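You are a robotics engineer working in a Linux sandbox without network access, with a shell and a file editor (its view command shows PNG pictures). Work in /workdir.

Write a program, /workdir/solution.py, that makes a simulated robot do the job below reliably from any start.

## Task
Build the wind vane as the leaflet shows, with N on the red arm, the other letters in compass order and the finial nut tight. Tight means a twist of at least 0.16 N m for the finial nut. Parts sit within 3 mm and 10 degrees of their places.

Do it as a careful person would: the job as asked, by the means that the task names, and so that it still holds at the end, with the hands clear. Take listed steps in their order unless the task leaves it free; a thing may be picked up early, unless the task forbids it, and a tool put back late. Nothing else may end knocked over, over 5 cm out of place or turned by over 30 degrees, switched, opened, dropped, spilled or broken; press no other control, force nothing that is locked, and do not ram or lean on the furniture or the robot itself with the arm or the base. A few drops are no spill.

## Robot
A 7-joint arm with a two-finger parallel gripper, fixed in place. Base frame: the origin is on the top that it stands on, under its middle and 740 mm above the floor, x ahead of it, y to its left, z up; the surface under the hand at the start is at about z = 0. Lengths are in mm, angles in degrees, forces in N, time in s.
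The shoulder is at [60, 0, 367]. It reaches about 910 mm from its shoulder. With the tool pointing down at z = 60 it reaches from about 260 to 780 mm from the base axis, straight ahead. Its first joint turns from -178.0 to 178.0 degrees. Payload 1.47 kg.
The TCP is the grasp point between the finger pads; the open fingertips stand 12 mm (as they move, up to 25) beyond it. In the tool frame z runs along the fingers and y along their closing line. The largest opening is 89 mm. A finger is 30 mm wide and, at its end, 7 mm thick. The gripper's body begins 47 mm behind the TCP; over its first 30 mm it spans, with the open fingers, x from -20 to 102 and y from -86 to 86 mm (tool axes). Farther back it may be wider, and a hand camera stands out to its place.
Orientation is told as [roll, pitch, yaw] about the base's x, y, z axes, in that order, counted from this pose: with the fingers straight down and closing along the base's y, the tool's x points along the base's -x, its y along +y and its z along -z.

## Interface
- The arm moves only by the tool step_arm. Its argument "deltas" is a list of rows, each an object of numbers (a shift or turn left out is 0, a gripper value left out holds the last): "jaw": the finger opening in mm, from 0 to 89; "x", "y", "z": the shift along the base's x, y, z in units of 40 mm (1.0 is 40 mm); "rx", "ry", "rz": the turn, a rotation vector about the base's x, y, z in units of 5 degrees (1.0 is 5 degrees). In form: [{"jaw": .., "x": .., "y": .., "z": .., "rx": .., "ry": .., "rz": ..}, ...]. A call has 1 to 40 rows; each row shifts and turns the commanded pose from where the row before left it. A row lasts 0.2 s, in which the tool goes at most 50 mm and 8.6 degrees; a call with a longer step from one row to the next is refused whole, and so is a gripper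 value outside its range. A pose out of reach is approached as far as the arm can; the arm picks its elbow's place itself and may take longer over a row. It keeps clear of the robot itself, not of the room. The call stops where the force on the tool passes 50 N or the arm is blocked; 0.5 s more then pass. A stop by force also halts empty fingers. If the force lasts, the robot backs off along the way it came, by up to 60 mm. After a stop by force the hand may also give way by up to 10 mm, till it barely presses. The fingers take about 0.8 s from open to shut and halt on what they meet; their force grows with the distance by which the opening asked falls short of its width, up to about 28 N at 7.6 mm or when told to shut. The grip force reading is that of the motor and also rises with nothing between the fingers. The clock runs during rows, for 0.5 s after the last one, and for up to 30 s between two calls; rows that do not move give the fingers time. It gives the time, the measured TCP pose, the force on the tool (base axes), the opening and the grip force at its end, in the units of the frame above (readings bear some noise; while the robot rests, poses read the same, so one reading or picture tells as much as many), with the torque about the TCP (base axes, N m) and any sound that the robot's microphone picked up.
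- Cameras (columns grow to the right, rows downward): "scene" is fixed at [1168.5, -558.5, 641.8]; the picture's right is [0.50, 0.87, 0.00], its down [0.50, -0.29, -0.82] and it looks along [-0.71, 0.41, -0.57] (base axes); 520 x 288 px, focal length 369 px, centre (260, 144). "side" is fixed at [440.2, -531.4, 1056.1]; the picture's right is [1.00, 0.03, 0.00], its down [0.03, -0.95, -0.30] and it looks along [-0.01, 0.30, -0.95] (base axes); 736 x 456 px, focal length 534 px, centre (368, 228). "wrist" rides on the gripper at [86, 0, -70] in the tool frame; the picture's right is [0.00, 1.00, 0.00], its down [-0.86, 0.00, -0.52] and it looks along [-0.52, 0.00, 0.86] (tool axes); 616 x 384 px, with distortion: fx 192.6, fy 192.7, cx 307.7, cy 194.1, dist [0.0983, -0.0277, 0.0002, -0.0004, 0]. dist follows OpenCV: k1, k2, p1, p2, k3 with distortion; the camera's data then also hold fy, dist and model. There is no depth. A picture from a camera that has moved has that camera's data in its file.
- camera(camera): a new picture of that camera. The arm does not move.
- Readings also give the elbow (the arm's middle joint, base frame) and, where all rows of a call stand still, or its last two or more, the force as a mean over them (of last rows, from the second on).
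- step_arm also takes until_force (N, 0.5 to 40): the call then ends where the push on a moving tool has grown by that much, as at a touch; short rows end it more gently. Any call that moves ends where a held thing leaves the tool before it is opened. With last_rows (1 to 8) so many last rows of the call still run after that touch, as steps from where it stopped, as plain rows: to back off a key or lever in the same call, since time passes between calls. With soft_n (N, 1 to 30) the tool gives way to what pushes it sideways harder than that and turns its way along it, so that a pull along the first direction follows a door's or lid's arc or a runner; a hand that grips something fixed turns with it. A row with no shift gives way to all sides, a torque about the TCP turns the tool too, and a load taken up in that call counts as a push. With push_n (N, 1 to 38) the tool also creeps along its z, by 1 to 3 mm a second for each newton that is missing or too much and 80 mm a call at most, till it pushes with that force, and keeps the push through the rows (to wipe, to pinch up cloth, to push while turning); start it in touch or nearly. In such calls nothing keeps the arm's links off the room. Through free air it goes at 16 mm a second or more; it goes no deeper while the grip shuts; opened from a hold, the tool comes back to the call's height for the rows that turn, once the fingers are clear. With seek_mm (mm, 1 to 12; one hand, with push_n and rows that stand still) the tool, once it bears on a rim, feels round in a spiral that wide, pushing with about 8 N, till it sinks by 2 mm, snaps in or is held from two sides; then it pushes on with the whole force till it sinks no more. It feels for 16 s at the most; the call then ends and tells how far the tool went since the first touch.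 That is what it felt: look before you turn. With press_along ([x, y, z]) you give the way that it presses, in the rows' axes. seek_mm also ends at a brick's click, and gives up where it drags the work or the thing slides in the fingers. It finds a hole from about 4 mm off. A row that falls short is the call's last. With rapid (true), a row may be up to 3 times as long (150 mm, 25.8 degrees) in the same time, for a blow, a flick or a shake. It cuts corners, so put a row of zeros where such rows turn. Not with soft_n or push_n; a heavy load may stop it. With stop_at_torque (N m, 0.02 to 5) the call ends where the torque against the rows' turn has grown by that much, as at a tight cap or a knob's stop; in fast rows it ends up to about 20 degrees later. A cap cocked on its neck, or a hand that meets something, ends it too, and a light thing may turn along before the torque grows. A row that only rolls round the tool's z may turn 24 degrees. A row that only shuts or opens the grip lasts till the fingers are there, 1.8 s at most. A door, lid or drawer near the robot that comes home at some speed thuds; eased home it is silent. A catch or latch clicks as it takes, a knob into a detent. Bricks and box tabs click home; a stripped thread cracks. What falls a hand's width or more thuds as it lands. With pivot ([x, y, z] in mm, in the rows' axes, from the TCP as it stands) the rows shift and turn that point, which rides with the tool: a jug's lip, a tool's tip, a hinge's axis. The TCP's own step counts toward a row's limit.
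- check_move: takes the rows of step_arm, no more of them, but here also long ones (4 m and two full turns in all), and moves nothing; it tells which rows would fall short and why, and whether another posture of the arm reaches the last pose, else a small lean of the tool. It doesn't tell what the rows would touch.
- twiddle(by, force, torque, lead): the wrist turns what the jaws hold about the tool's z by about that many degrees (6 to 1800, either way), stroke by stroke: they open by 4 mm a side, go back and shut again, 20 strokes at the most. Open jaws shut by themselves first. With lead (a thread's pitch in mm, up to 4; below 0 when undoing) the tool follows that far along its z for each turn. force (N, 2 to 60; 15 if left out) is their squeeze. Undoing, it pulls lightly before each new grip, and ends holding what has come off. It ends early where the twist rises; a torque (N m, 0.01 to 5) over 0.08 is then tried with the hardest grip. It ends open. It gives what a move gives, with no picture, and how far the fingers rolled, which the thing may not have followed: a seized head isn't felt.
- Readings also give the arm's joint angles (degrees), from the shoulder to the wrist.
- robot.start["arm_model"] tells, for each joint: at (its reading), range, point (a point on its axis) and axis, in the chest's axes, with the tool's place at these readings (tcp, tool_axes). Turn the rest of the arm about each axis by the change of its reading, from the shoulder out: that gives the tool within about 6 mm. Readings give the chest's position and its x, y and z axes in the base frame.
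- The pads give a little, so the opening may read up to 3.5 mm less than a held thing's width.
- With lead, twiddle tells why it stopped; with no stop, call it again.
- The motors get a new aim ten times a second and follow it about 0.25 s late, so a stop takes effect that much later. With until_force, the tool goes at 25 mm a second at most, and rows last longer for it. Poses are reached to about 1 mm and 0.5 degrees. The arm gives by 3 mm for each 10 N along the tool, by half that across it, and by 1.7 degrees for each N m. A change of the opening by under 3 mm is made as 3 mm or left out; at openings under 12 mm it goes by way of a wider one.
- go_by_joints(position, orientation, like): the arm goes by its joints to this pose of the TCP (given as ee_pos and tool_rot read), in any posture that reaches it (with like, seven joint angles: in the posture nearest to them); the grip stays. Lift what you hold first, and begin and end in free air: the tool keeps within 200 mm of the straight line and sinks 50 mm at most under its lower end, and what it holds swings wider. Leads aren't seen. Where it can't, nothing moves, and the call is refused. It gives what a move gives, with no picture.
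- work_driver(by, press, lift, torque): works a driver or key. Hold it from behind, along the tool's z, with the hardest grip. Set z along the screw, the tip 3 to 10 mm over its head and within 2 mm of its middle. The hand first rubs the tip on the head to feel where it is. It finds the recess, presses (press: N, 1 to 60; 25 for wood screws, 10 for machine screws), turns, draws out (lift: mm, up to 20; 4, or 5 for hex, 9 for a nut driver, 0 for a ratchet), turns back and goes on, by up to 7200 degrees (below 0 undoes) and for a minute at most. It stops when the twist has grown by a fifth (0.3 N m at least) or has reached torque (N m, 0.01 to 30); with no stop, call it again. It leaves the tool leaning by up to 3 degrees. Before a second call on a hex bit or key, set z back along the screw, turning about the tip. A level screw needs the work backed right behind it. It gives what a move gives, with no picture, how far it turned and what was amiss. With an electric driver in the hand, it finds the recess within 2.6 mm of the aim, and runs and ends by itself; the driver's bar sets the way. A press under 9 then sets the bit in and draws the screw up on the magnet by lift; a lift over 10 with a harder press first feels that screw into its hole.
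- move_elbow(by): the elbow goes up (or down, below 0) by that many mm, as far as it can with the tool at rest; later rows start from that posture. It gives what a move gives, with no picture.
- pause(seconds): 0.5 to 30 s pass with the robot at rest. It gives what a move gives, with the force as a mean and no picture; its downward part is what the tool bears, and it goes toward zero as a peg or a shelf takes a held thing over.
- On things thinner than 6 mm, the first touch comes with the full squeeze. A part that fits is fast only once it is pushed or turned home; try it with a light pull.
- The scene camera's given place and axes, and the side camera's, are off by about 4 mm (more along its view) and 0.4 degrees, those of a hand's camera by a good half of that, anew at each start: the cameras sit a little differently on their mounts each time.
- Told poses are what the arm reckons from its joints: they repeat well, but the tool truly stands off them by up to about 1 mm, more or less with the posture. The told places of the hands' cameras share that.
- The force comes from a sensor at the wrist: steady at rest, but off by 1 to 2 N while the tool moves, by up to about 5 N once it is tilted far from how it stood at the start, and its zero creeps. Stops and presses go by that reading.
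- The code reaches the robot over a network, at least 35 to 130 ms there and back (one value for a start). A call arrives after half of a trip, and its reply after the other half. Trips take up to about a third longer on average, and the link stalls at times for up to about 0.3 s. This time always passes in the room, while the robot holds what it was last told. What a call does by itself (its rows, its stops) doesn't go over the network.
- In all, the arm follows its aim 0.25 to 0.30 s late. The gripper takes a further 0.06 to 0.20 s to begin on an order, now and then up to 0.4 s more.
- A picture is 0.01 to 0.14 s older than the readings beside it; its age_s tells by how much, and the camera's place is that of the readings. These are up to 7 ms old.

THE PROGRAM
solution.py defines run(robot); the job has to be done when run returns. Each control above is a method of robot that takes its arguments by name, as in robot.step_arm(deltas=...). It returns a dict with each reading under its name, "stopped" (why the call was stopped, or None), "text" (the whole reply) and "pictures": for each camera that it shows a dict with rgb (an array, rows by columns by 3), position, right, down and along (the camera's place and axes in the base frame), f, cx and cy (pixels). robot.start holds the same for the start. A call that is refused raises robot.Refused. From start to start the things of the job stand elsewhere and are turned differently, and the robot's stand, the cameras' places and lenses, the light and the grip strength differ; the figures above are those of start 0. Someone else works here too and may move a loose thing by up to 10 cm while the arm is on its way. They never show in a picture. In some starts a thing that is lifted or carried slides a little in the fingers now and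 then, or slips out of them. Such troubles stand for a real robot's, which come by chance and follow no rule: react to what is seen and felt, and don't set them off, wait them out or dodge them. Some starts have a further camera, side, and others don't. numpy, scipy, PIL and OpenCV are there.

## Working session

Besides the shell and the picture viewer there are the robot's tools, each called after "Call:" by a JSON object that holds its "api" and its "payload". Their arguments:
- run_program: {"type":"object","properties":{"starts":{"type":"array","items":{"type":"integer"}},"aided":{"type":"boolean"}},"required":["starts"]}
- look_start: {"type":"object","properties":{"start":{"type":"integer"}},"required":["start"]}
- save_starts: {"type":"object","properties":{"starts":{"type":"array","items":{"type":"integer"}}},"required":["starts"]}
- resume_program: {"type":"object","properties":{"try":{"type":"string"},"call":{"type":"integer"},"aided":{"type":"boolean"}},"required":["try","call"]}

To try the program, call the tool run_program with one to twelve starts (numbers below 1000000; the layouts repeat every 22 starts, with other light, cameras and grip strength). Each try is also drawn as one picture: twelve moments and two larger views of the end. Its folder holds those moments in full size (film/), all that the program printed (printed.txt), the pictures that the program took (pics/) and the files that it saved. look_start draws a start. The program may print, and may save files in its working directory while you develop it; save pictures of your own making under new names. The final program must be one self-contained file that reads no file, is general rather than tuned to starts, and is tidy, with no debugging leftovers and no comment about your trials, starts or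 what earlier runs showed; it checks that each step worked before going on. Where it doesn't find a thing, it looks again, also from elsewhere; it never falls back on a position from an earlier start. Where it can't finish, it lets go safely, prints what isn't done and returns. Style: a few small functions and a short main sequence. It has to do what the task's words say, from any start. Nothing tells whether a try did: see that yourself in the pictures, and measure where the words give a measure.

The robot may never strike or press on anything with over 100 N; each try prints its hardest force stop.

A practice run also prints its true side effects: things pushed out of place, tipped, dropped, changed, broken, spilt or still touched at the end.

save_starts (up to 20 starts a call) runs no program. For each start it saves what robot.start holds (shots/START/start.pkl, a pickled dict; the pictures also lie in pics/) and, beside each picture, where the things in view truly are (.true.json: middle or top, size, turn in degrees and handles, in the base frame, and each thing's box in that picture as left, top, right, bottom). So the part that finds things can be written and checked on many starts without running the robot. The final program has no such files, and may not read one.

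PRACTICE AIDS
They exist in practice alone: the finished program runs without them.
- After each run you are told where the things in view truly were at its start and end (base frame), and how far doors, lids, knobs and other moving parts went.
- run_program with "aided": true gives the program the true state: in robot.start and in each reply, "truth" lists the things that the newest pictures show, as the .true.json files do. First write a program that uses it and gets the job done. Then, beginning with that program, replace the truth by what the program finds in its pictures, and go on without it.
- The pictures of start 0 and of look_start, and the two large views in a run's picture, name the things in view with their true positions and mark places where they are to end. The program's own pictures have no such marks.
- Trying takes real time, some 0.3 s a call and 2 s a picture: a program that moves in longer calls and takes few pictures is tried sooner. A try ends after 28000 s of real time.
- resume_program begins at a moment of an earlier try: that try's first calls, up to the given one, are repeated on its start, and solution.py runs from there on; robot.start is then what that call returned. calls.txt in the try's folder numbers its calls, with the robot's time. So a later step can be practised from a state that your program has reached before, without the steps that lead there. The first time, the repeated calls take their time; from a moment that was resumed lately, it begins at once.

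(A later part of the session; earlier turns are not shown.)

```bash
cd /workdir; cat src/30_grips.py src/35_seats.py src/45_viewpoints.py; cat dev/wrap.py
```

```text
# ---------------------------------------------------------------- ways to hold and to move a part

# tool: its pose in the frame of the held part; aim: the same before the jaws have squared the part up.
Hold = namedtuple('Hold', 'tool aim width opening cost')
# place: where the part is let go; end: the pose that it then settles into.
Plan = namedtuple('Plan', 'hold place end')


def round_sites(height, width, depths, cost=0):
    return [(height * Z, spin(2, a) @ Y, width, depths, cost) for a in range(0, 180, 15)]


def letter_sites(width):
    return [(34 * Z, Y, 5, (14, 9, 4), 0), (10 * Z, Y, 18, (6, 4), 10), (10 * Z, X, 30, (6, 4), 15),
            *[((0, y, 14), X, 30, (3, 1.5), 35) for y in (-5.3, 5.3)],
            *[(46 * Z, X, width, (8,), 40)] * (width > 0)]


# Where a part can be pinched: middle, closing line, width, how deep the pads go (best first), cost.
SITES = {
    'N': letter_sites(28), 'E': letter_sites(25), 'W': letter_sites(0), 'S': letter_sites(25),
    'bearing': round_sites(5.2, 26, (3.5,)),
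    'hub': [*round_sites(5.2, 54, (3.5,)),
            *[(R @ (PEG_RADIUS, 0, 14), R @ Y, 6, (4, 2.5), 70) for R in spin(2, PEG_ANGLES)]],
    'scoop': [(7 * Z, Y, 15, (5, 3.5), 0), (7 * Z, Z, 14, (5, 3.5), 0), ((21, 0, 9), Z, 7.6, (4,), 20),
              *[((51.7, y, 18.9), spin(1, a) @ X, 35.6, depths, cost + abs(a)) for a in (-60, -30, 0, 12, 24, 60, 90)
                for y, depths, cost in ((-5.5, (7, 5.5, 4), 5), (-2.5, (3,), 65))]],
    'cover': round_sites(19, 19, (8, 5)) + round_sites(2, 54, (7, 3.5), 30),
    'vane': [(12 * Z, Y, 20, (8, 4), 0), (17.5 * Z, Y, 20, (4,), 25), (11 * Z, Z, 22, (6, 4), 20),
             (20 * Z, X, 20, (3.5,), 50)],
    'nut': round_sites(9, 28, (6, 4)) + round_sites(11, 28, (3,), 30),
}
FIRM, HOVER = 62, 45


@cache
def holds(part):
    """All holds of a kind of part in which only the pads touch it, as arrays."""
    own, found = Space({part: pose()}, -np.inf), []
    for middle, across, width, depths, cost in SITES[part]:
        ahead = unit(np.cross(across, np.cross(across, Z + 1e-6 * X)))
        for sign, side, depth in product((1, -1), (0, -6, 6, -10, 10, -12.5, 12.5), depths):
            axes = np.column_stack([np.cross(sign * across, ahead), sign * across, ahead])
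            tools = pose(middle, axes @ spin(1, np.arange(0, 360, 10))) @ pose((side, 0, depth - tip(width)))
            tools = tools[own.room(tools, hand_balls(width + 3)) > 1]
            found += [(T, T, width, width + 12, cost + abs(side) + 2 * (depths[0] - depth)) for T in tools]
    return Hold(*map(np.array, zip(*found)))


def some(options, rows):
    return Hold(*[column[rows] for column in options])


def with_skewed(part, lying):
    """The holds of a part, and those that come at a thin place askew, so that the jaws turn it."""
    options = [holds(part)]
    thin = some(options[0], options[0].width < 10)
    pinch = (thin.tool @ pose(18 * Z))[:, :3, 3]
    for turn in (-36, -18, 18, 36):
        aims = pose(pinch, turn_matrix(turn * lying[2, :3])) @ shifted(thin.tool, -pinch)
        skewed = thin._replace(aim=aims, opening=thin.opening + 24, cost=thin.cost + 40 + abs(turn))
        options.append(some(skewed, Space({part: pose()}, -np.inf).room(aims, hand_balls(40)) > 2))
    return Hold(*map(np.concatenate, zip(*options)))


def lean(tools):
    return np.degrees(np.arccos(np.clip(-tools[..., 2, 2], -1, 1)))


def pose_cost(tools, width):
    """Low for a steep tool with level pads and its camera above; endless out of reach or in the bench."""
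    x, y, z, height = np.moveaxis(tools[..., 2, :], -1, 0)
    tips = height + (tip(width) - 3.5) * z - 12.5 * abs(x) - (width / 2 + 3.5) * abs(y) - 3.5
    cost = lean(tools) ** 2 / 120 + 25 * abs(y) + 30 * np.maximum(-x, 0)
    return np.where(in_reach(tools) & (lean(tools) < 72) & (tips > 1) & (lowest(tools, CAMERA) > 5), cost, np.inf)


def squeeze_cost(space, tools, options):
    """Low for holds with room for the hand, both open and shut; endless for those without."""
    cost = np.full(len(tools), np.inf)
    for width, opening in set(zip(options.width, options.opening)):
        rows = np.flatnonzero((options.width == width) & (options.opening == opening))
        for shape, least in ((BODY, 5), (hand_balls(width), 1), (hand_balls(opening), 1)):
            room = space.room(tools[rows], shape)
            rows, room = rows[room > least], room[room > least]
        cost[rows] = 5 * np.maximum(5 - room, 0)
    return cost


def swept(path):
    return np.array([tool for A, B in zip(path, path[1:]) for tool in between(A, B, 8, 8)])


def passable(space, hold, path):
    """Whether the open hand and the arm can follow a path."""
    return space.room(swept(path), hand_balls(hold.opening)).min() > 1 and len(space.ways(*path)[0]) > 0


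def on_top(name, T):
    """A part's pose for planning: raised where it seems to reach into the bench."""
    return shifted(T, max(-0.6 - apply(T, surface(name))[:, 2].min(), 0) * Z)


def pick_path(space, name, hold, lying):
    """The way to a hold and on with the part: straight up, or else out from under something. None without one."""
    tool, load = lying @ hold.aim, load_balls(name, inverse(hold.aim))
    lifted, eased = shifted(tool, 14 * Z), shifted(tool, 3 * Z)
    lifts = [(lifted, shifted(tool, HOVER * Z)), (lifted, backed(lifted, HOVER)), (eased, backed(eased, HOVER))]
    lifts += [(eased, shifted(eased, aside), shifted(tool, aside + HOVER * Z))
              for aside in spin(2, range(0, 360, 45)) @ (60 * X)]
    lifts.sort(key=lambda lift: max(-0.5 - space.room(swept(lift), load).min(), 0))
    paths = [(backed(tool, HOVER), tool, *lift) for lift in lifts[:3]]
    return next((path for path in paths if passable(space, hold, path)), None)


def place_path(tool, drop):
    return shifted(tool, drop * Z), tool, backed(tool, HOVER)


def usable(space, options, lying):
    """The holds that the hand has room for where the part lies."""
    options = some(options, np.isfinite(pose_cost(lying @ options.aim, options.width)))
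    tools = lying @ options.aim
    cost = options.cost + pose_cost(tools, options.width) + squeeze_cost(space, tools, options)
    return some(options._replace(cost=cost), np.isfinite(cost))


def plans(things, name, options, drop, places, ends, extra=0):
    """Plans that the arm can manage, one for each end and the best first. A part not among the things is in hand."""
    space, lying = Space(without(things, name)), on_top(name, things[name]) if name in things else None
    options = options if lying is None else usable(space, options, lying)
    pickable = cache(lambda row: lying is None or pick_path(space, name, some(options, row), lying))
    cost = np.array([options.cost + pose_cost(place @ options.tool, options.width) for place in places]).T + extra
    for _ in range(8):
        rows, spots = np.nonzero(np.isfinite(cost))
        cheapest = np.argsort(cost[rows, spots])[:1500]
        rows, spots = rows[cheapest], spots[cheapest]
        tools = places[spots] @ options.tool[rows]
        total, cost[rows, spots] = cost[rows, spots] + squeeze_cost(space, tools, some(options, rows)), np.inf
        while np.isfinite(total).any():
            i = total.argmin()
            hold, spot = some(options, rows[i]), spots[i]
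            alike = np.less(np.transpose(gap(hold.aim, options.aim)), (7, 5)).all(1)
            if not pickable(rows[i]):
                alike &= (len(alike) > 200) | (np.arange(len(alike)) == rows[i])
                cost[alike] = total[alike[rows]] = np.inf
            elif not passable(space, hold, place_path(tools[i], drop)):
                cost[alike, spot] = total[alike[rows] & (spots == spot)] = np.inf
            else:
                yield Plan(hold, places[spot], ends[spot])
                same = (ends == ends[spot]).all((1, 2))
                cost[:, same] = total[same[spots]] = np.inf


# ---------------------------------------------------------------- where the parts go

STEPS = ['N', 'E', 'W', 'S', 'bearing', 'hub', 'scoop 1', 'scoop 2', 'scoop 3', 'cover', 'vane', 'nut']
HEIGHTS = {'bearing': 50, 'hub': 60, 'cover': 82, 'vane': 112, 'nut': 134}
TURNS = {**dict.fromkeys('NES', [0]), 'W': [0, 180], 'hub': [0, 120, 240], 'vane': [0]}
TILTS = {'bearing': [45], 'hub': [40, 60], 'cover': [40, 60], 'nut': [20]}
SIDES = {'hub': 90, 'cover': 125, 'nut': 90}
THREAD, FORK, NUT_TORQUE, NUT_LEAD = 12, 13, 0.21, 1.5
# A part may slide down in the fingers by SAG, so it is carried to a LOFT above its place.
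SAG, LOFT = 25, 35
BENCH = (-500, 540), (-240, 390)


def carrier(name):
    return 'hub' if kind(name) == 'scoop' else 'cross'


def seats(things, name):
    """The poses in which a part may end, as the leaflet shows it."""
    if kind(name) == 'scoop':
        pegs = things['hub'] @ yawed(PEG_ANGLES) @ pose((PEG_RADIUS, 0, 8))
        others = np.array(list(without(things, name).values()))
        return np.array([peg for peg in pegs if gap(peg, others)[0].min() > 10])
    at = (*np.multiply(TABS[name], TAB_RADIUS), ARM_TOP) if name in TABS else HEIGHTS[name] * Z
    return things['cross'] @ pose(at, spin(2, TURNS.get(name, range(0, 360, 30))))


def sits(things, name):
    """Whether a part stands on its seat; the hub and what it carries may have turned about the mast."""
    T = inverse(things['cross']) @ things[name]
    if name in TABS:
        return np.less(gap(things[name], seats(things, name)), [[3], [10]]).all(0).any()
    place = (PEG_RADIUS, HEIGHTS['hub'] + 8) if carrier(name) == 'hub' else (0, HEIGHTS[name])
    return norm(np.subtract((norm(T[:2, 3]), T[2, 3]), place)) < 3 and T[2, 2] > np.cos(np.radians(10))


def on_mast(things, name):
    T = inverse(things['cross']) @ things[name]
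    return norm(T[:2, 3]) < 4 and T[2, 2] > np.cos(np.radians(15))


def centred(things, name):
    """A part's pose set right on the mast, turned as it is."""
    yaw = heading((inverse(things['cross']) @ things[name])[:3, 0])
    return things['cross'] @ pose(HEIGHTS[name] * Z, spin(2, yaw))


def distance(T, name, U, other):
    return cKDTree(apply(T, surface(name))).query(apply(U, surface(other)))[0].min()


def entry(name):
    """How far above its seat a part first meets its tab, its peg or the mast."""
    return MAST_TOP - HEIGHTS[name] if name in HEIGHTS else 11.5


def direct_plan(things, name):
    """A plan that takes a part from where it lies onto its seat; bearing and nut only need starting."""
    options, places, drop = holds(kind(name)), seats(things, name), entry(name)
    camera_below = np.maximum(-options.tool[:, 2, 0], 0)
    options = some(options._replace(cost=options.cost + 80 * camera_below), options.cost < FIRM)
    if name in ('bearing', 'nut'):
        places, drop = shifted(places, (drop - 3) * Z), 3
    if name == 'nut':
        options = some(options, (options.tool[:, 2, 2] < -0.999) & (norm(options.tool[:, :2, 3], axis=1) < 0.1))
    return next(plans(things, name, options, drop + LOFT, places, places), None)


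def free_spots(things, name, near):
    """A few clear places on the bench, within easy reach and well back from its edge."""
    grid = patch(pose(), (-480, 480), (-130, 190), 20).reshape(-1, 3)
    spots = apply(things['cross'], grid) * (1, 1, 0)
    room = Space(without(things, name)).tree.query(spots)[0] - min(bounds(name)[1], 90)
    cost = abs(norm(spots, axis=1) - 500) + 6 * np.maximum(60 - room, 0) + 0.2 * norm(spots - near, axis=1)
    cost = np.where(norm(grid, axis=1) > 170, cost + 2 * np.maximum(-70 - grid[:, 1], 0), np.inf)
    chosen = []
    for _ in range(3):
        chosen.append(spots[cost.argmin()])
        cost[norm(spots - chosen[-1], axis=1) < 120] = np.inf
    return chosen


def attitudes(part):
    """Ways to right a part on the bench: the turn and the height in which it is let go, and their cost."""
    if part == 'scoop':
        turns = [(spin(0, -roll) @ spin(2, pitch), abs(roll - 90) + abs(pitch))
                 for roll, pitch in [*product([90], (0, 40, -40, 65, -65)), *product((45, 135, 0), [0])]]
    else:
        turns = [(np.eye(3), 0)] + [(spin(0, tilt) @ spin(2, a), 20 + tilt)
                                    for tilt in TILTS.get(part, ()) for a in range(0, 360, 30)]
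    return [(R, height, cost + 8 * height) for height in (0, 6) for R, cost in turns]


def bench_plans(things, name, options, lying, count):
    """Plans that set a part down within easy reach, so many of each sort: righted, on its side, and as it lies."""
    def laid(R, height):
        return pose(height * Z - (*(R @ bounds(name)[0])[:2], (surface(name) @ R[2]).min()), R)

    spots = np.vstack([pose(spot, spin(2, range(0, 360, 30))) for spot in free_spots(things, name, lying[:3, 3])])
    upturned = name in SIDES and lying[2, 2] < -0.65
    on_side = [(spin(0, SIDES[name]) @ spin(2, a), 0, 0) for a in range(0, 360, 60) if upturned]
    for ways in filter(None, (attitudes(kind(name)), on_side, [(lying[:3, :3], 0, 0)])):
        places = spots[:, None] @ [laid(R, height) for R, height, _ in ways]
        costs = [cost for _, _, cost in ways] + RANDOM.uniform(0, 15, (len(spots), 1))
        ends = np.repeat(places[:, 0], len(ways), 0)
        yield from islice(plans(things, name, options, LOFT, places.reshape(-1, 4, 4), ends, costs.ravel()), count)


def staging_plan(things, name, onward=direct_plan):
    """A plan that sets a part down so that onward, if given, finds a plan from there."""
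    options, count = with_skewed(kind(name), things[name]), 14 if onward is direct_plan else 5
    for plan in bench_plans(things, name, options, things[name], count):
        if not onward or onward({**things, name: plan.end}, name):
            return plan


def parking_plan(things, name, hold, lying):
    """A plan that sets the held part down."""
    return next(bench_plans(things, name, Hold(*map(np.array, zip(hold))), lying, 1), None)


def viewpoints(space, arm, mount, target, way, distance, floor):
    """Tool poses from which the hand camera sees a target from about that way and distance, the best first."""
    count = 3000
    ways = unit(unit(way) + RANDOM.normal(0, 0.9, (count, 3)) * RANDOM.random((count, 1)))
    farther = 1 + 0.9 * RANDOM.random(count) ** 2
    right = unit(np.cross(ways, RANDOM.normal(size=(count, 3))))
    axes = np.stack([right, np.cross(right, ways), -ways], -1) @ spin(0, RANDOM.uniform(-22, -4, count))
    eyes = target + ways * distance * farther[:, None]
    tools = pose(eyes, axes) @ inverse(mount)
    cost = np.degrees(np.arccos(ways @ unit(way))) + 70 * (farther - 1) + lean(tools) ** 2 / 150
    cost += 0.06 * gap(tools, arm.tool)[1]
    hand = hand_balls(round(arm.opening))
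    rows = np.flatnonzero(in_reach(tools) & (ways[:, 2] > 0.3) & (lowest(tools, hand) > floor + 15))
    rows = rows[np.argsort(cost[rows])[:600]]
    rows = rows[space.room(tools[rows], hand) > 15]
    sight = np.linspace(eyes[rows], target + 50 * ways[rows], 16)
    rows = rows[space.tree.query(sight, distance_upper_bound=8)[0].min(0) > 7]
    found = []
    for i in rows:
        q, awkward = space.ways(tools[i])
        if len(q):
            found.append((cost[i] + 0.08 * (norm(q - arm.joints, axis=1) + awkward).min(), i))
        if len(found) == 6:
            break
    return [tools[i] for _, i in sorted(found)]


# ======================== dev logging ========================
import pickle, time, functools, traceback, sys
LOG = open('log.txt', 'w')
np.set_printoptions(precision=1, suppress=True, linewidth=220)
DEV = dict(depth=0, truth={}, arm=None, scene=None, pics=0, states=[])
def log(*a): print('%5.0f %s' % (DEV['arm'].reply['clock'] if DEV['arm'] else 0, ' ' * DEV['depth']), *a, file=LOG, flush=True)
def brief(a):
    if isinstance(a, (str, int, float, bool)) or a is None: return str(a)
    if isinstance(a, Plan): return 'Plan(%s lean %.0f at %s up %s)' % (brief(a.hold), lean(a.place @ a.hold.tool), a.place[:3, 3], a.place[2, :3])
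    if isinstance(a, Hold): return 'Hold(w%.0f c%.0f skew%.0f)' % (a.width, a.cost, gap(a.aim, a.tool)[1])
    if isinstance(a, np.bool_): return str(a)
    if isinstance(a, list) and a and isinstance(a[0], View): return 'views%s' % [v.n for v in a]
    if isinstance(a, list) and a and isinstance(a[0], Guess): return ' '.join('%s %.2f %s' % (g.name, g.score, against(g.name, g.pose)) for g in a[:3])
    return ''
def against(name, T):
    th = true_poses(DEV['truth'].values())
    ks = [k for k in th if kind(k) == kind(name)]
    if not ks: return '?'
    k = min(ks, key=lambda k: norm(middle_of(k, th[k]) - middle_of(k, T)))
    d = middle_of(k, T) - middle_of(k, th[k]); a = turn_between(th[k], T)
    if kind(k) in ('bearing', 'cover', 'nut'): a = np.degrees(np.arccos(T[2, 2].clip(-1, 1)))
    elif kind(k) == 'hub': a = np.array([np.degrees(np.arccos(T[2, 2].clip(-1, 1))), (heading(T[:3, 0]) - heading(th[k][:3, 0]) + 60) % 120 - 60])
    return 'err%s%s' % (d, np.round(a))
def traced(owner, name, quiet=False):
    f = getattr(owner, name) if not isinstance(owner, dict) else owner[name]
    @functools.wraps(f)
    def g(*a, **k):
        if not quiet: log(name, *filter(None, map(brief, a)))
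        DEV['depth'] += 1; t = time.process_time()
        try: r = f(*a, **k)
        except Trouble as e:
            DEV['depth'] -= 1; log('!!', name, e); raise
        DEV['depth'] -= 1; t = time.process_time() - t
        if brief(r) not in ('', 'None') or name.endswith('plan') or t > 15 and quiet: log('->', name, brief(r), '%.0fs' % t)
        return r
    if isinstance(owner, dict): owner[name] = g
    else: setattr(owner, name, g)
for _n in 'advance grip carry set_down slide_on fit_bearing screw_on_nut tighten_nut press_bearing direct_plan staging_plan parking_plan let_go release lower press turn_hub sounded'.split(): traced(globals(), _n)
for _n in ('search', 'route'): traced(globals(), _n, True)
for _n in 'survey find_on_cross find_again inspect confirm lose follow_cross'.split(): traced(Scene, _n)
traced(Scene, 'look', True); traced(Arm, 'travel', True)
_note, _init, _fit, _discover, _advance, _run, _nudge, _line_up, _jaws, _seen = Arm.note, Scene.__init__, fit, discover, advance, run, Arm.nudge, line_up, Arm.jaws, seen_in_hand
def note(self, reply):
    r = _note(self, reply); DEV['arm'] = self
    if r: log('STOP', r[:150], self.tool[:3, 3], self.force, self.opening)
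    if 'fingers rolled' in reply: log('twiddle', reply['fingers rolled'], self.tool[:3, 3], self.force)
    return r
Arm.note = note
_hop = Arm.hop
def hop(self, q):
    q0, t0 = self.joints, self.reply['clock']
    ok = _hop(self, q)
    if not ok and self.joints is q0: log('HOP refused', q0, q)
    elif not ok or self.reply['clock'] - t0 > 35: log('HOP', ok, '%.1fs' % (self.reply['clock'] - t0), q0, q, self.joints)
    return ok
Arm.hop = hop
def nudge(self, *shifts):
    r = _nudge(self, *shifts); log('.', 'circle %.1f' % norm(shifts[0]) if len(shifts) > 8 else np.sum(shifts, 0), self.tool[:3, 3], 'F', self.force, self.opening); return r
Arm.nudge = nudge
def jaws(self, o):
    r = _jaws(self, o)
    if o == 0: log('shut', self.opening, 'F', self.force, 'lean %.0f' % lean(self.tool))
    return r
Arm.jaws = jaws
def take_truth(reply):
    new = reply.get('truth') or []
    for t in new:
        key = t['name']
        if key == 'wind scoop':
            old = [k for k, u in DEV['truth'].items() if u['name'] == key]
            near = [k for k in old if norm(np.subtract(DEV['truth'][k]['centre'], t['centre'])) < 12]
            key = near[0] if near else 'scoop%d' % len(old)
        DEV['truth'][key] = t
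def picture(self):
    reply = self.arm.robot.camera(camera='wrist'); take_truth(reply)
    view = View(reply['pictures']['wrist'], self.arm.reply, self.calibration)
    DEV['pics'] += 1; view.n = DEV['pics']
    DEV['states'].append(dict(n=view.n, clock=self.arm.reply['clock'], position=reply['pictures']['wrist']['position'], tool=self.arm.tool, joints=self.arm.joints, opening=self.arm.opening, cal=tuple(self.calibration),
                              readings={k: self.arm.reply[k] for k in ('ee_pos', 'tool_rot', 'joint angles', 'gripper_width')},
                              things=dict(self.things), seated=list(self.seated), truth=reply.get('truth')))
    return view
Scene.picture = picture
def fit(views, name, T, things, doubt, reach, *a):
    U, share = _fit(views, name, T, things, doubt, reach, *a)
    if sys._getframe(1).f_code.co_name not in ('judged', '<genexpr>', '<listcomp>', 'follow_spin', 'fitted') and (sys._getframe(1).f_code.co_name != 'come_off' or share < .36):
        log('fit', name, [v.n for v in views], 'share %.2f' % share, 'moved', middle_of(name, U) - middle_of(name, T), turn_between(T, U), against(name, U))
    return U, share
def seen_in_hand(scene, view, name, hold):
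    guesses = _seen(scene, view, name, hold); held = best(guesses).pose; tool = scene.arm.tool; DEV['states'][-1].update(hold=tuple(hold), held=name)
    log('INHAND', name, view.n, 'lean %.0f camup %.1f' % (lean(tool), tool[2, 0]), 'nominal', against(name, tool @ inverse(hold.tool)), 'used', against(name, tool @ held), 'w', scene.arm.opening)
    return guesses
_sounded = sounded
def sounded(arm, guesses, rim):
    held = _sounded(arm, guesses, rim); log('FELT', 'nominal', (arm.tool @ guesses[0].pose)[:3, 3] - (arm.tool @ held)[:3, 3], 'seen', (arm.tool @ best(guesses).pose)[:3, 3] - (arm.tool @ held)[:3, 3]); return held
_spin = Scene.follow_spin
def follow_spin(self, views, name, riders):
    T = self.things[name]; _spin(self, views, name, riders)
    log('spin', name, turn_between(T, self.things[name]), against(name, self.things[name]), 'yaw on cross %.0f' % heading((inverse(self.things['cross']) @ self.things[name])[:3, 0]))
Scene.follow_spin = follow_spin
def discover(*a, **k):
    found = _discover(*a, **k); log('discovered', *['%s %s |' % (n, against(n, T)) for n, T in found.items()]); return found
_cal = calibrate
def calibrate(views, *a):
    r = _cal(views, *a); log('CAL', against('cross', r[0]), np.round(r[1][0] * 10), r[1][1][:3, 3], turn_between(pose(), r[1][1]), 'clarity %.2f' % r[1][2]); return r
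def advance(scene, name):
    DEV['scene'] = scene
    DEV['states'].append(dict(n=None, clock=scene.arm.reply['clock'], name=name, joints=scene.arm.joints, cal=tuple(scene.calibration), things=dict(scene.things), seated=list(scene.seated), last_seen=dict(scene.last_seen), mount=scene.mount))
    try: return _advance(scene, name)
    finally: pickle.dump(DEV['states'], open('states.pkl', 'wb'))
def run(robot):
    t = time.process_time()
    try: _run(robot)
    except Exception: log(traceback.format_exc()); print(traceback.format_exc()[-400:])
    pickle.dump(DEV['states'], open('states.pkl', 'wb'))
    log('END cpu %.0f' % (time.process_time() - t))
```

```bash
cd /workdir; cat src/60_scene.py
```

```text
# ---------------------------------------------------------------- keeping track of the bench

ABOVE_ALL, ABOVE_PARTS, ABOVE_BENCH = 285, 110, 50
ALL_SIDES = (-135, -45, 45, 135)
SHIFTED, NEARLY = (3, 3, 0.7, 0.1, 0.1, 2), (1.5, 1.5, 0.7, 1, 1, 3)
MOVABLE, BORNE_OUT = ('board', 'rest', *STEPS), 0.4


class Scene:
    """Where the things are, as the hand camera has seen them."""

    def __init__(self, arm):
        self.arm, self.things, self.seated, self.last_seen = arm, {'stand': pose()}, [], {}
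        self.mount = inverse(arm.tool) @ camera_pose(arm.reply['pictures']['wrist'])
        self.calibration, self.surveyed = Calibration(), False

    def put(self, name, T):
        """Notes where a thing is; what is seated on it goes along."""
        for other in self.seated:
            if carrier(other) == name:
                self.put(other, T @ inverse(self.things[name]) @ self.things[other])
        self.things[name] = T
        self.last_seen.pop(name, None)

    def lose(self, name, near):
        self.things.pop(name, None)
        self.last_seen[name] = near * (1, 1, 0)
        self.seated = [other for other in self.seated if other != name]
        for rider in [other for other in self.seated if carrier(other) == name]:
            self.lose(rider, near)

    def loose(self):
        return [name for name in STEPS if name not in self.seated]

    def missing(self):
        return [name for name in MOVABLE if name not in self.things]

    def picture(self):
        return View(self.arm.robot.camera(camera='wrist')['pictures']['wrist'], self.arm.reply, self.calibration)

    def look(self, targets, ways, distance, floor):
        """Pictures of some targets, each from its way, as far as the arm can get there."""
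        space, views = Space(self.things), []
        for target, way in zip(*np.broadcast_arrays(targets, ways)):
            for tool in viewpoints(space, self.arm, self.mount, target, way, distance, floor)[:3]:
                with suppress(Trouble):
                    self.arm.travel(space, hand_balls(round(self.arm.opening)), tool, floor=floor)
                    views.append(self.picture())
                    break
        if not views:
            raise Trouble('the camera cannot get there')
        return views

    def look_round(self, target, distance, sides=(-100, 0, 100), floor=ABOVE_BENCH):
        return self.look(target, spin(2, heading(-target) + np.array(sides)) @ (0.8 * X + Z), distance, floor)

    def look_over_bench(self):
        spots = [(x, y, 0) for y in (130, -120) for x in np.sign(y) * np.array([330, 110, -110, -330])]
        ways = [Z - 0.25 * np.sign(y) * Y for _, y, _ in spots]
        cross = self.things['cross']
        return self.look(apply(cross, np.array(spots)), ways @ cross[:3, :3].T, 250, ABOVE_PARTS)

    def refit(self, views, name, doubt, reach=4, axes=np.eye(3)):
        """Fits a thing to new pictures, and tells whether they bear it out."""
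        T, share = fit(views, name, self.things[name], without(self.things, name), doubt, reach, axes)
        if share > BORNE_OUT:
            self.put(name, T)
        return share > BORNE_OUT

    def find_cross(self):
        """Looks down from high up, ever wider, till the cross is seen. Its red arm gives its y axis."""
        views = []
        for sides in ((-50, 0, 50), (25, -25), (-95, 95)):
            ways = spin(2, sides) @ X
            views += self.look(SHOULDER * X + 380 * ways, Z - 0.15 * ways, 400, ABOVE_ALL)
            found = search(views, ['cross'], {'stand': pose()}, patch(pose(), (0, 800), (-600, 600), 6), 5)
            if found and found[0].score > (0.62 if len(views) < 6 else 0.5):
                turned = found[0].pose @ yawed([0, 90, 180, 270])
                arms = apply(turned, box((-9, 0, 9), range(50, 120, 5), [ARM_TOP]))
                self.put('cross', turned[votes(views, [evidence(view, ['red'], {}) for view in views], arms).argmax()])
                return views
        raise Trouble('the cross is not to be seen')

    def find_leaflet(self, views):
        """Tries every pose for the leaflet, which stands on an easel beyond the red arm."""
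        maps = [evidence(view, COLOURS['leaflet'], {}) for view in views]
        spots = box(range(-300, 301, 15), range(200, 421, 10), [0])
        poses = self.things['cross'] @ pose(spots, spin(2, range(-45, 46, 5))[:, None])
        scores = np.ravel([likeness(views, maps, 'leaflet', row) for row in poses])
        likeliest = np.vstack(poses)[np.argsort(-scores)[:60:5]]
        self.put('easel', best(judged(views, maps, 'leaflet', T, {}, False) for T in likeliest).pose)

    def survey(self):
        """Finds the cross, the leaflet and the parts, and learns how the camera sits on the hand."""
        self.arm.move(shifted(self.arm.tool, max(ABOVE_ALL + 60 - self.arm.tool[2, 3], 0) * Z))
        self.arm.jaws(0)
        self.things.update({f'walls {turn}': yawed(turn) @ pose(450 * X) for turn in (-45, 0, 45)})
        views = self.find_cross()
        cross = self.things['cross']
        self.things = {'stand': pose(), 'cross': cross, 'walls': cross}
        views += self.look(apply(cross, box((-120, 120), [300], [80])), cross[:3, :3] @ (Z - 0.6 * Y), 380, ABOVE_ALL)
        self.find_leaflet(views)
        views += self.look_over_bench()
        views += self.look_round(cross[:3, 3] + 40 * Z, 220, ALL_SIDES, ABOVE_PARTS)
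        self.things['cross'], self.calibration = calibrate(views, 'cross', cross, self.things)
        self.arm.offsets = self.calibration.offsets
        self.arm.rest()
        for view in views:
            view.correct(self.calibration)
        self.put('easel', fit(views, 'leaflet', self.things['easel'], {}, UPRIGHT, 8)[0])
        self.things.update(discover(views, self.missing(), self.things, patch(cross, *BENCH)))
        self.surveyed = True

    def bare(self, views, name):
        """In what share of a thing's place the pictures show the bare bench."""
        points, bare = apply(self.things[name], marks(kind(name))), []
        for view in views:
            mask = view.coloured(['teal', 'wood']) & ~grown(view.coloured(COLOURS[kind(name)]))
            bare += list(sample(np.float32(mask), view.project(points[view.sees(points, self.things)])[None])[0])
        return np.mean(bare) if len(bare) > 25 else 0

    def come_off(self, views, name):
        """Whether a seated part, which nothing on the mast holds down, is plainly missing from the pictures."""
        if name not in TABS and set(STEPS[STEPS.index(name) + 1:]) & set(HEIGHTS) & set(self.seated):
            return False
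        T, others = self.things[name], without(self.things, name)
        shown = sum(len(view.outline(name, T, others)) for view in views)
        return shown > 100 and fit(views, name, T, others, NEARLY, 4)[1] < BORNE_OUT / 2

    def forget_moved(self, views):
        for name in MOVABLE:
            if name in self.things and self.bare(views, name) > 0.6:
                self.lose(name, middle_of(name, self.things[name]))

    def find_on_cross(self, name):
        """Looks whether a part has got onto its seat, or hangs on the mast above it."""
        top = entry(name) if name in HEIGHTS else 0
        heights = {0, *range(top, 0 if name == 'bearing' else max(top - 20, 0), -4)}
        places = [shifted(seat, height * Z) for height in heights for seat in seats(self.things, name)[:3]]
        views = self.review(middle_of(name, shifted(places[0], top / 2 * Z)))
        maps = [evidence(view, COLOURS[kind(name)], self.things) for view in views]
        found = best(judged(views, maps, name, T, self.things, True) for T in places)
        if found.score > 0.6:
            self.put(name, found.pose)
        return name in self.things

    def find_again(self, name):
        """Searches for a thing round the place where it was last, and then all over the bench."""
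        if name in self.last_seen:
            near = self.last_seen.pop(name)
            views = self.look_round(near, 260, floor=ABOVE_PARTS)
            self.forget_moved(views)
            area = patch(pose(near), (-220, 220), (-220, 220))
            self.things.update(discover(views, self.missing(), self.things, area, 1, 0.6))
        if name not in self.things:
            views = self.look_over_bench()
            self.forget_moved(views)
            self.things.update(discover(views, self.missing(), self.things, patch(self.things['cross'], *BENCH), 3))
        return name in self.things

    def best_guess(self, views, name):
        """What lies about where a loose part was, and just how."""
        T, radius, others = self.things[name], bounds(name)[1] + 10, without(self.things, name)
        kin = {kind(other) for other in self.loose() if COLOURS[kind(other)] == COLOURS[kind(name)]}
        maps = [evidence(view, COLOURS[kind(name)], others) for view in views]
        guesses = search(views, sorted(kin), others, patch(pose(middle_of(name, T)), *[(-radius, radius)] * 2, 3), 1)
        return best(guesses + [judged(views, maps, kind(name), T, others, tumbled) for tumbled in (False, True)])

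    def inspect(self, name):
        """Looks closely at a loose part, to learn just how it lies and whether its neighbours have moved."""
        middle = middle_of(name, self.things[name])
        views = self.look_round(middle, 150 + bounds(name)[1] / 3)
        score, part, T = self.best_guess(views, name)
        if score < 0.5:
            self.lose(name, middle)
            raise Trouble('it is not where it was')
        if part != kind(name):
            self.things.update({name: self.things[part]} if part in self.things else {}, **{part: T})
            raise Trouble(f'that was {part}')
        self.put(name, T)
        self.forget_moved(views)
        for other in self.neighbours(name, 70):
            if overlap(name, T, other, self.things[other]):
                self.lose(other, middle)
            elif not self.refit(views, other, NEARLY):
                score, part, U = self.best_guess(views, other)
                if score > 0.6 and part == kind(other):
                    self.put(other, U)
        for other in set(self.last_seen) & set(self.missing()):
            self.find_again(other)

    def neighbours(self, name, within, T=None):
        """The loose parts near a part, or near a pose T of it, the nearest first."""
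        gaps = {other: distance(self.things[name] if T is None else T, name, self.things[other], other)
                for other in self.loose() if other != name and other in self.things}
        return [other for other in sorted(gaps, key=gaps.get) if gaps[other] < within]

    def follow_cross(self):
        """Searches for the cross round the place where it stood."""
        cross = self.things['cross']
        views = self.look_round(cross[:3, 3], 330, floor=2 * ABOVE_PARTS)
        found = search(views, ['cross'], without(self.things, 'cross', *self.seated),
                       patch(cross, (-220, 220), (-220, 220), 6), 2, heading(cross[:3, 0]) + np.arange(-40, 40))
        if found and found[0].score > 0.5:
            self.put('cross', found[0].pose)

    def follow_spin(self, views, name, riders):
        """Finds how far a part has turned on the mast, by its edges and by the colour of what rides on it."""
        self.put(name, centred(self.things, name))
        T, others = self.things[name], without(self.things, name, *riders)
        maps = [evidence(view, COLOURS[kind(riders[0])], others) for view in views if riders]

        def colour(turned):
            scores = [likeness(views, maps, kind(rider), turned @ inverse(T) @ self.things[rider]) for rider in riders]
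            return sum(scores, np.zeros(len(turned)))

        turned = T @ yawed(np.arange(-60, 60, 1.5) * (1 if name == 'hub' else 3))
        fits = [fit(views, name, U, without(self.things, name), (0.5, 0.5, 0.5, 0.3, 0.3, 4), 5)
                for U in (turned[colour(turned).argmax()], *turned[::8])]
        self.put(name, max(fits, key=lambda found: found[1] + 0.3 * colour(found[0][None])[0])[0])

    def follow_carrier(self, view, name, T, place):
        """Fits what is to carry the held part (at pose T) to one picture; a level one tells little of depth."""
        sight = unit(place[:3, 3] - view.camera[:3, 3])
        axes, along = spin(2, heading(sight)), 0.1 + 0.9 * sight[2] ** 4
        self.things[name] = T
        borne_out = self.refit([view], 'cross', (3 * along, *SHIFTED[1:]), 4, axes)
        moved = not borne_out and self.bare([view], 'cross') > 0.25
        if carrier(name) == 'hub':
            self.put('hub', centred(self.things, 'hub'))
            self.refit([view], 'hub', (0.7 * along, 0.7, 0.5, 0.3, 0.3, 5), 4, axes)
        del self.things[name]
        if moved:
            raise Trouble('the cross has moved')

    def review(self, target, sides=(-55, 55)):
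        """Looks at what is built so far, which may have shifted or turned. Returns the pictures."""
        views = self.look_round(target, 170, sides)
        if not self.refit(views, 'cross', SHIFTED, 6):
            self.follow_cross()
        if 'hub' in self.seated:
            self.follow_spin(views, 'hub', [name for name in self.seated if carrier(name) == 'hub'])
        if 'vane' in self.seated:
            self.follow_spin(views, 'vane', ['vane'])
        for name in self.seated[::-1]:
            if self.come_off(views, name):
                self.lose(name, self.things[name][:3, 3])
        self.forget_moved(views)
        return views

    def confirm(self, name, seat):
        """Looks whether a part has come to sit on its seat; from other sides too, if that is not plain."""
        self.things[name] = seat
        self.seated.append(name)
        for sides in ((-55, 55), (-125, 0, 125)):
            views = self.review(middle_of(name, seat), sides)
            if name in self.seated and self.refit(views, name, (2, 2, 3, 3, 3, 5), 5) and sits(self.things, name):
                return
        self.lose(name, seat[:3, 3])
        raise Trouble('it does not sit on its seat')

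    def check_all(self):
        """Looks from high above and from all sides whether the parts are still on."""
        self.forget_moved(self.look_round(self.things['cross'][:3, 3] + 60 * Z, 260, ALL_SIDES, 2 * ABOVE_PARTS))
```

```bash
cd /workdir; cat dev/see.sh; ls runs | tail -40; grep -n "does not sit" runs/042_start128/log.txt runs/042_start134/log.txt
```

```text
#!/bin/bash
# usage: see.sh run [from-time to-time]  : log without nudges
awk -v a=${2:-0} -v b=${3:-99999} '$1>=a && $1<=b' /workdir/runs/$1/log.txt | grep -v '^ *[0-9]* *\. ' | grep -v -e 'direct_plan None' -e '  direct_plan [A-Za-z]' | cut -c1-${W:-210}
039_start92
039_start93
039_start97
039_start99
040_start104
040_start105
040_start106
040_start107
040_start108
040_start109
040_start110
040_start111
040_start112
040_start113
040_start114
040_start121
041_start115
041_start116
041_start117
041_start118
041_start119
041_start120
041_start122
041_start123
041_start124
041_start125
041_start126
041_start127
042_start128
042_start129
042_start130
042_start131
042_start132
042_start133
042_start134
042_start135
042_start136
042_start141
042_start143
042_start146
runs/042_start128/log.txt:452:  969    !! confirm it does not sit on its seat
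runs/042_start128/log.txt:453:  969   !! slide_on it does not sit on its seat
runs/042_start128/log.txt:457:  981  !! advance it does not sit on its seat
runs/042_start134/log.txt:497: 1064    !! confirm it does not sit on its seat
runs/042_start134/log.txt:498: 1064   !! slide_on it does not sit on its seat
runs/042_start134/log.txt:502: 1080  !! advance it does not sit on its seat
```

```bash
cd /workdir; awk '$1>=900 && $1<=970' runs/042_start128/log.txt | cut -c1-200 | tail -50; echo; awk '$1>=1000 && $1<=1065' runs/042_start134/log.txt | cut -c1-200 | tail -50
```

```text
  904    shut 33.2 F [-0.1  0.4  0.7] lean 28
  907   slide_on scoop 2 Plan(Hold(w36 c51 skew0) lean 63 at [417.6 197.7  68.3] up [-0. -0.  1.])
  907    carry scoop 2 Plan(Hold(w36 c51 skew0) lean 63 at [417.6 197.7  68.3] up [-0. -0.  1.]) 11.5
  916    INHAND scoop 2 76 lean 63 camup 0.8 nominal err[ 1.7 -2.5  0.2][-0. -0.  2.] used err[ 3.3 -2.3 -2.2][ 1. -0.  1.] w 33.2
  916    fit cross [76] share 0.43 moved [-0.8  0.8  0.6] [0.1 0.  0.3] err[-0.5  0.4  1.2][ 0. -0.  0.]
  916    fit hub [76] share 0.51 moved [ 0.3 -0.2  0.3] [-0.   0.   1.6] err[-0.2  1.2  1.5][0. 2.]
  919    . 0.0 [356.3 205.  115.8] F [0.2 0.6 0.2] 33.2
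  919    lower 6
  920     . [ 0.2  0.1 -2.7] [356.2 205.2 113.2] F [-0.1  0.6  0. ] 33.2
  922     . [ 0.3 -0.1 -0.9] [357.6 205.6 112.2] F [0. 1. 0.] 33.2
  923     . [-0.7 -0.4 -0.9] [356.9 204.1 112.3] F [0.1 1.1 0.1] 33.2
  925     . [-0.2  0.7 -0.9] [356.6 205.  111.3] F [ 0.1  0.7 -0.1] 33.2
  926     . [ 0.   0.1 -0.9] [356.8 205.1 110.1] F [0.2 0.9 0.3] 33.2
  928     . [ 0.   0.  -0.9] [356.7 205.2 109. ] F [-0.3  0.6  0.3] 33.2
  929     . [-0.1  0.  -0.9] [356.6 205.2 107.9] F [-0.1  1.  -0.2] 33.2
  930     . [-0.   0.1 -0.9] [356.6 205.1 107.9] F [0.1 0.6 0.1] 33.2
  932     . [-0.   0.  -0.9] [356.8 205.2 107.1] F [ 0.1  0.6 -0.2] 33.2
  933     . [-0.   0.  -0.9] [356.8 205.3 106.1] F [0.  0.9 1. ] 33.2
  935     . [-0.   0.  -4.5] [356.5 205.5 104.3] F [-2.1  0.1  7.9] 33.2
  935    -> lower True 0s
  935    turn_hub Hold(w36 c51 skew0)
  935    release scoop 2 Hold(w36 c51 skew0)
  939    confirm scoop 2
  949     -> look views[77, 78] 1s
  949     fit cross [77, 78] share 0.55 moved [ 0.8 -0.7 -0.5] [ 0.  -0.1  0.1] err[ 0.3 -0.3  0.7][ 0. -0.  0.]
  949     spin hub [-0.1 -0.  -2.7] err[0.3 0.9 0.8][ 0. -1.] yaw on cross -4
  949     fit scoop 2 [77, 78] share 0.11 moved [-0.7  0.  -0.2] [ 0.2 -0.   1.8] err[  1.   -1.7 -46.3][ 0. -0.  3.]
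  949     lose scoop 2
  969     -> look views[79, 80, 81] 1s
  969     fit cross [79, 80, 81] share 0.51 moved [ 0.7  0.2 -0.5] [-0.   0.2 -0.3] err[ 1.  -0.1  0.2][ 0. -0.  0.]
  969     spin hub [0.3 0.  2.4] err[ 1.2  0.8 -0.2][0. 1.] yaw on cross -2
  969     lose scoop 2
  969    !! confirm it does not sit on its seat
  969   !! slide_on it does not sit on its seat

 1000    shut 35.5 F [2.3 0.7 4.6] lean 24
 1003   slide_on scoop 2 Plan(Hold(w36 c26 skew0) lean 0 at [ 508.9 -218.5   68.1] up [-0. -0.  1.])
 1003    carry scoop 2 Plan(Hold(w36 c26 skew0) lean 0 at [ 508.9 -218.5   68.1] up [-0. -0.  1.]) 11.5
 1015    INHAND scoop 2 81 lean 0 camup 0.0 nominal err[ 0.5 -0.  -0.1][0. 0. 1.] used err[ 2.4  0.1 -1.6][-5.  1. -4.] w 35.5
 1015    fit cross [81] share 0.55 moved [ 0.  -0.1  0.7] [-0.1 -0.  -0.1] err[ 0.3 -0.4  1.4][-0.  0. -0.]
 1015    fit hub [81] share 0.52 moved [-0.6  0.5 -0.7] [-0.2  0.   0.1] err[-0.2  0.1  0.8][ 0. -0.]
 1019    . 0.0 [ 503.5 -274.8  123.3] F [-0.3  0.2 -0.5] 35.5
 1019    lower 6
 1021     . [-0.1 -0.4 -3.1] [ 503.2 -275.   119.6] F [ 0.1  0.9 -0.7] 35.5
 1022     . [ 0.2 -0.3 -0.9] [ 504.  -275.5  119.6] F [-0.2  0.8 -0.7] 35.5
 1024     . [-0.4  0.1 -0.9] [ 503.4 -276.2  118.7] F [-0.3  1.  -0.6] 35.5
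 1025     . [ 0.   0.6 -0.9] [ 503.2 -274.9  117.4] F [ 0.1  0.7 -0.7] 35.5
 1026     . [ 0.1  0.1 -0.9] [ 503.2 -274.9  117.4] F [-0.1  0.6 -0.5] 35.5
 1028     . [ 0.   0.1 -0.9] [ 503.1 -275.1  116.3] F [ 0.1  0.9 -0.3] 35.5
 1029     . [ 0.1  0.1 -0.9] [ 503.2 -274.9  115.1] F [ 0.3  0.8 -0.3] 35.5
 1031     . [ 0.1  0.1 -0.9] [ 503.1 -275.1  114.4] F [ 0.1  0.9 -0.3] 35.5
 1032     . [ 0.1  0.1 -0.9] [ 503.1 -275.1  114.4] F [ 0.2  0.9 -0.6] 35.5
 1034     . [ 0.1  0.1 -0.9] [ 503.2 -275.   113.3] F [ 0.2  0.8 -0.6] 35.5
 1035     . [ 0.1  0.1 -4.6] [ 503.6 -275.9  111.3] F [-1.4  0.   6.1] 35.5
 1035    -> lower True 0s
 1035    turn_hub Hold(w36 c26 skew0)
 1035    release scoop 2 Hold(w36 c26 skew0)
 1039    confirm scoop 2
 1046     -> look views[82, 83] 1s
 1046     fit cross [82, 83] share 0.50 moved [ 0.1  0.2 -0.2] [-0.  -0.   0.1] err[ 0.5 -0.2  1.3][-0.  0. -0.]
 1046     spin hub [ 0.  -0.  -0.2] err[0.  0.  0.7][ 0. -1.] yaw on cross 117
 1046     fit scoop 2 [82, 83] share 0.14 moved [ 0.5  0.4 -0.3] [-0.2  0.   1.7] err[  1.3   0.2 -46.3][-0.  0.  2.]
 1046     lose scoop 2
 1064     -> look views[84, 85, 86] 2s
 1064     fit cross [84, 85, 86] share 0.52 moved [-0.2 -0.1 -0.7] [ 0.   0.1 -0. ] err[ 0.3 -0.3  0.5][-0.  0. -0.]
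 1064     spin hub [0.1 0.  0.5] err[-0.2  0.1  0.2][ 0. -0.] yaw on cross 118
 1064     lose scoop 2
 1064    !! confirm it does not sit on its seat
 1064   !! slide_on it does not sit on its seat
```

```bash
cd /workdir; cat dev/lefts.py; OMP_NUM_THREADS=1 python dev/lefts.py 2>&1 | tail -30; cat dev/sub.py; cat /tmp/tune.py
```

```text
# height left above the goal when a slide-on ended, and whether the part then sat
import re,glob,sys,numpy as np,collections
out=collections.defaultdict(list)
for f in sorted(glob.glob('/workdir/runs/04*/log.txt')+glob.glob('/workdir/runs/039*/log.txt')):
    L=open(f).read().split('\n'); name=None
    for i,l in enumerate(L):
        if ' slide_on ' in l and 'Plan' in l: name=l.split('slide_on ')[1].split(' Plan')[0]
        if l.endswith('lower 6') and L[i-1].split()[1:3]==['.','0.0']: z0=float(re.search(r'\[([^\]]*)\]',L[i-1]).group(1).split()[2])
        if '-> lower True' in l and any('release' in x for x in L[i+1:i+4]) and name and [x for x in L[:i] if ' lower ' in x and '->' not in x][-1].endswith('lower 6'):
            m=re.findall(r'\[([^\]]*)\]',[x for x in L[:i] if ' . ' in x][-1]); z=float(m[-2].split()[2]); F=float(m[-1].split()[2])
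            above={'hub':86,'cover':64,'vane':34}.get(name,11.5)
            end=next(x for x in L[i:] if ' advance ' in x or 'END' in x)
            out[name.split()[0] if len(name)>1 else 'letter'].append((round(z-(z0-above-5),1),F,'!!' in end,f.split('/')[3]))
for k,v in out.items():
    a=np.array([x[0] for x in v if not x[2]]); print(k,len(a),'ok: hist -1..7',np.histogram(a,np.arange(-1,8))[0],'bad',[x for x in v if x[2]])
letter 174 ok: hist -1..7 [51 71 37  7  2  4  0  0] bad [(16.6, -0.3, True, '040_start106')]
hub 43 ok: hist -1..7 [18 15  0  0  0  0  0  0] bad []
scoop 128 ok: hist -1..7 [63 51  5  1  1  1  0  0] bad [(0.6, 3.8, True, '040_start110'), (5.0, 7.9, True, '042_start128'), (1.1, 1.3, True, '042_start131'), (4.5, 6.1, True, '042_start134')]
cover 42 ok: hist -1..7 [16 22  2  1  0  0  0  0] bad []
vane 42 ok: hist -1..7 [19 17  0  1  0  0  0  0] bad []
import re
def sub(path, old, new):
    p='/workdir/src/'+path; s=open(p).read()
    assert s.count(old)==1, (path, s.count(old), old[:60])
    open(p,'w').write(s.replace(old,new))
def redef(path, name, new):
    """replace a whole top-level function or method"""
    p='/workdir/src/'+path; s=open(p).read()
    m=re.search(r'^( *)def '+name+r'\(.*?\n(?=\n*(?:\Z|(?!\1 )(?!\n)))', s, re.S|re.M)
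    assert m, name
    open(p,'w').write(s[:m.start()]+new.strip('\n')+'\n'+s[m.end():])
import pickle,numpy as np
np.set_printoptions(precision=1,suppress=True,linewidth=200)
R=pickle.load(open('/tmp/ih0.pkl','rb'))+pickle.load(open('/tmp/ih1.pkl','rb')); R=[r for r in R if len(r['score'])==31]
print(len(R))
grp=np.r_[0,[1]*10,[2]*12,[3]*8]
def raw(r): return r['score']+np.array([0,.05,.12,.07*(r['sight']>-.6)])[grp]
def show(label,E):
    xy=np.hypot(*(E[:,:2]).T); print('%-28s'%label,'mean',E.mean(0),'sd',E.std(0),'xy',np.percentile(xy,[50,75,90,100]),'>2.5:',(xy>2.5).sum(),'>3.5:',(xy>3.5).sum(),'|z|>3',(abs(E[:,2])>3).sum())
for lev in (True,False):
    S=[r for r in R if (r['sight']>-.6)==lev]; print('level' if lev else 'steep',len(S))
    show('nominal',np.array([r['nom'] for r in S])); show('guess0',np.array([r['err'][0] for r in S]))
    for h in ((.05,.12,.07*lev),(.05,.12,9),(.05,.12,.03),(.05,.12,.12),(.1,.2,.07),(.1,.2,.03),(.15,.3,.07),(9,9,.07),(9,9,.03),(9,9,0)):
        show(str(h),np.array([r['err'][np.argmax(raw(r)-np.r_[0,h][grp])] for r in S]))
```

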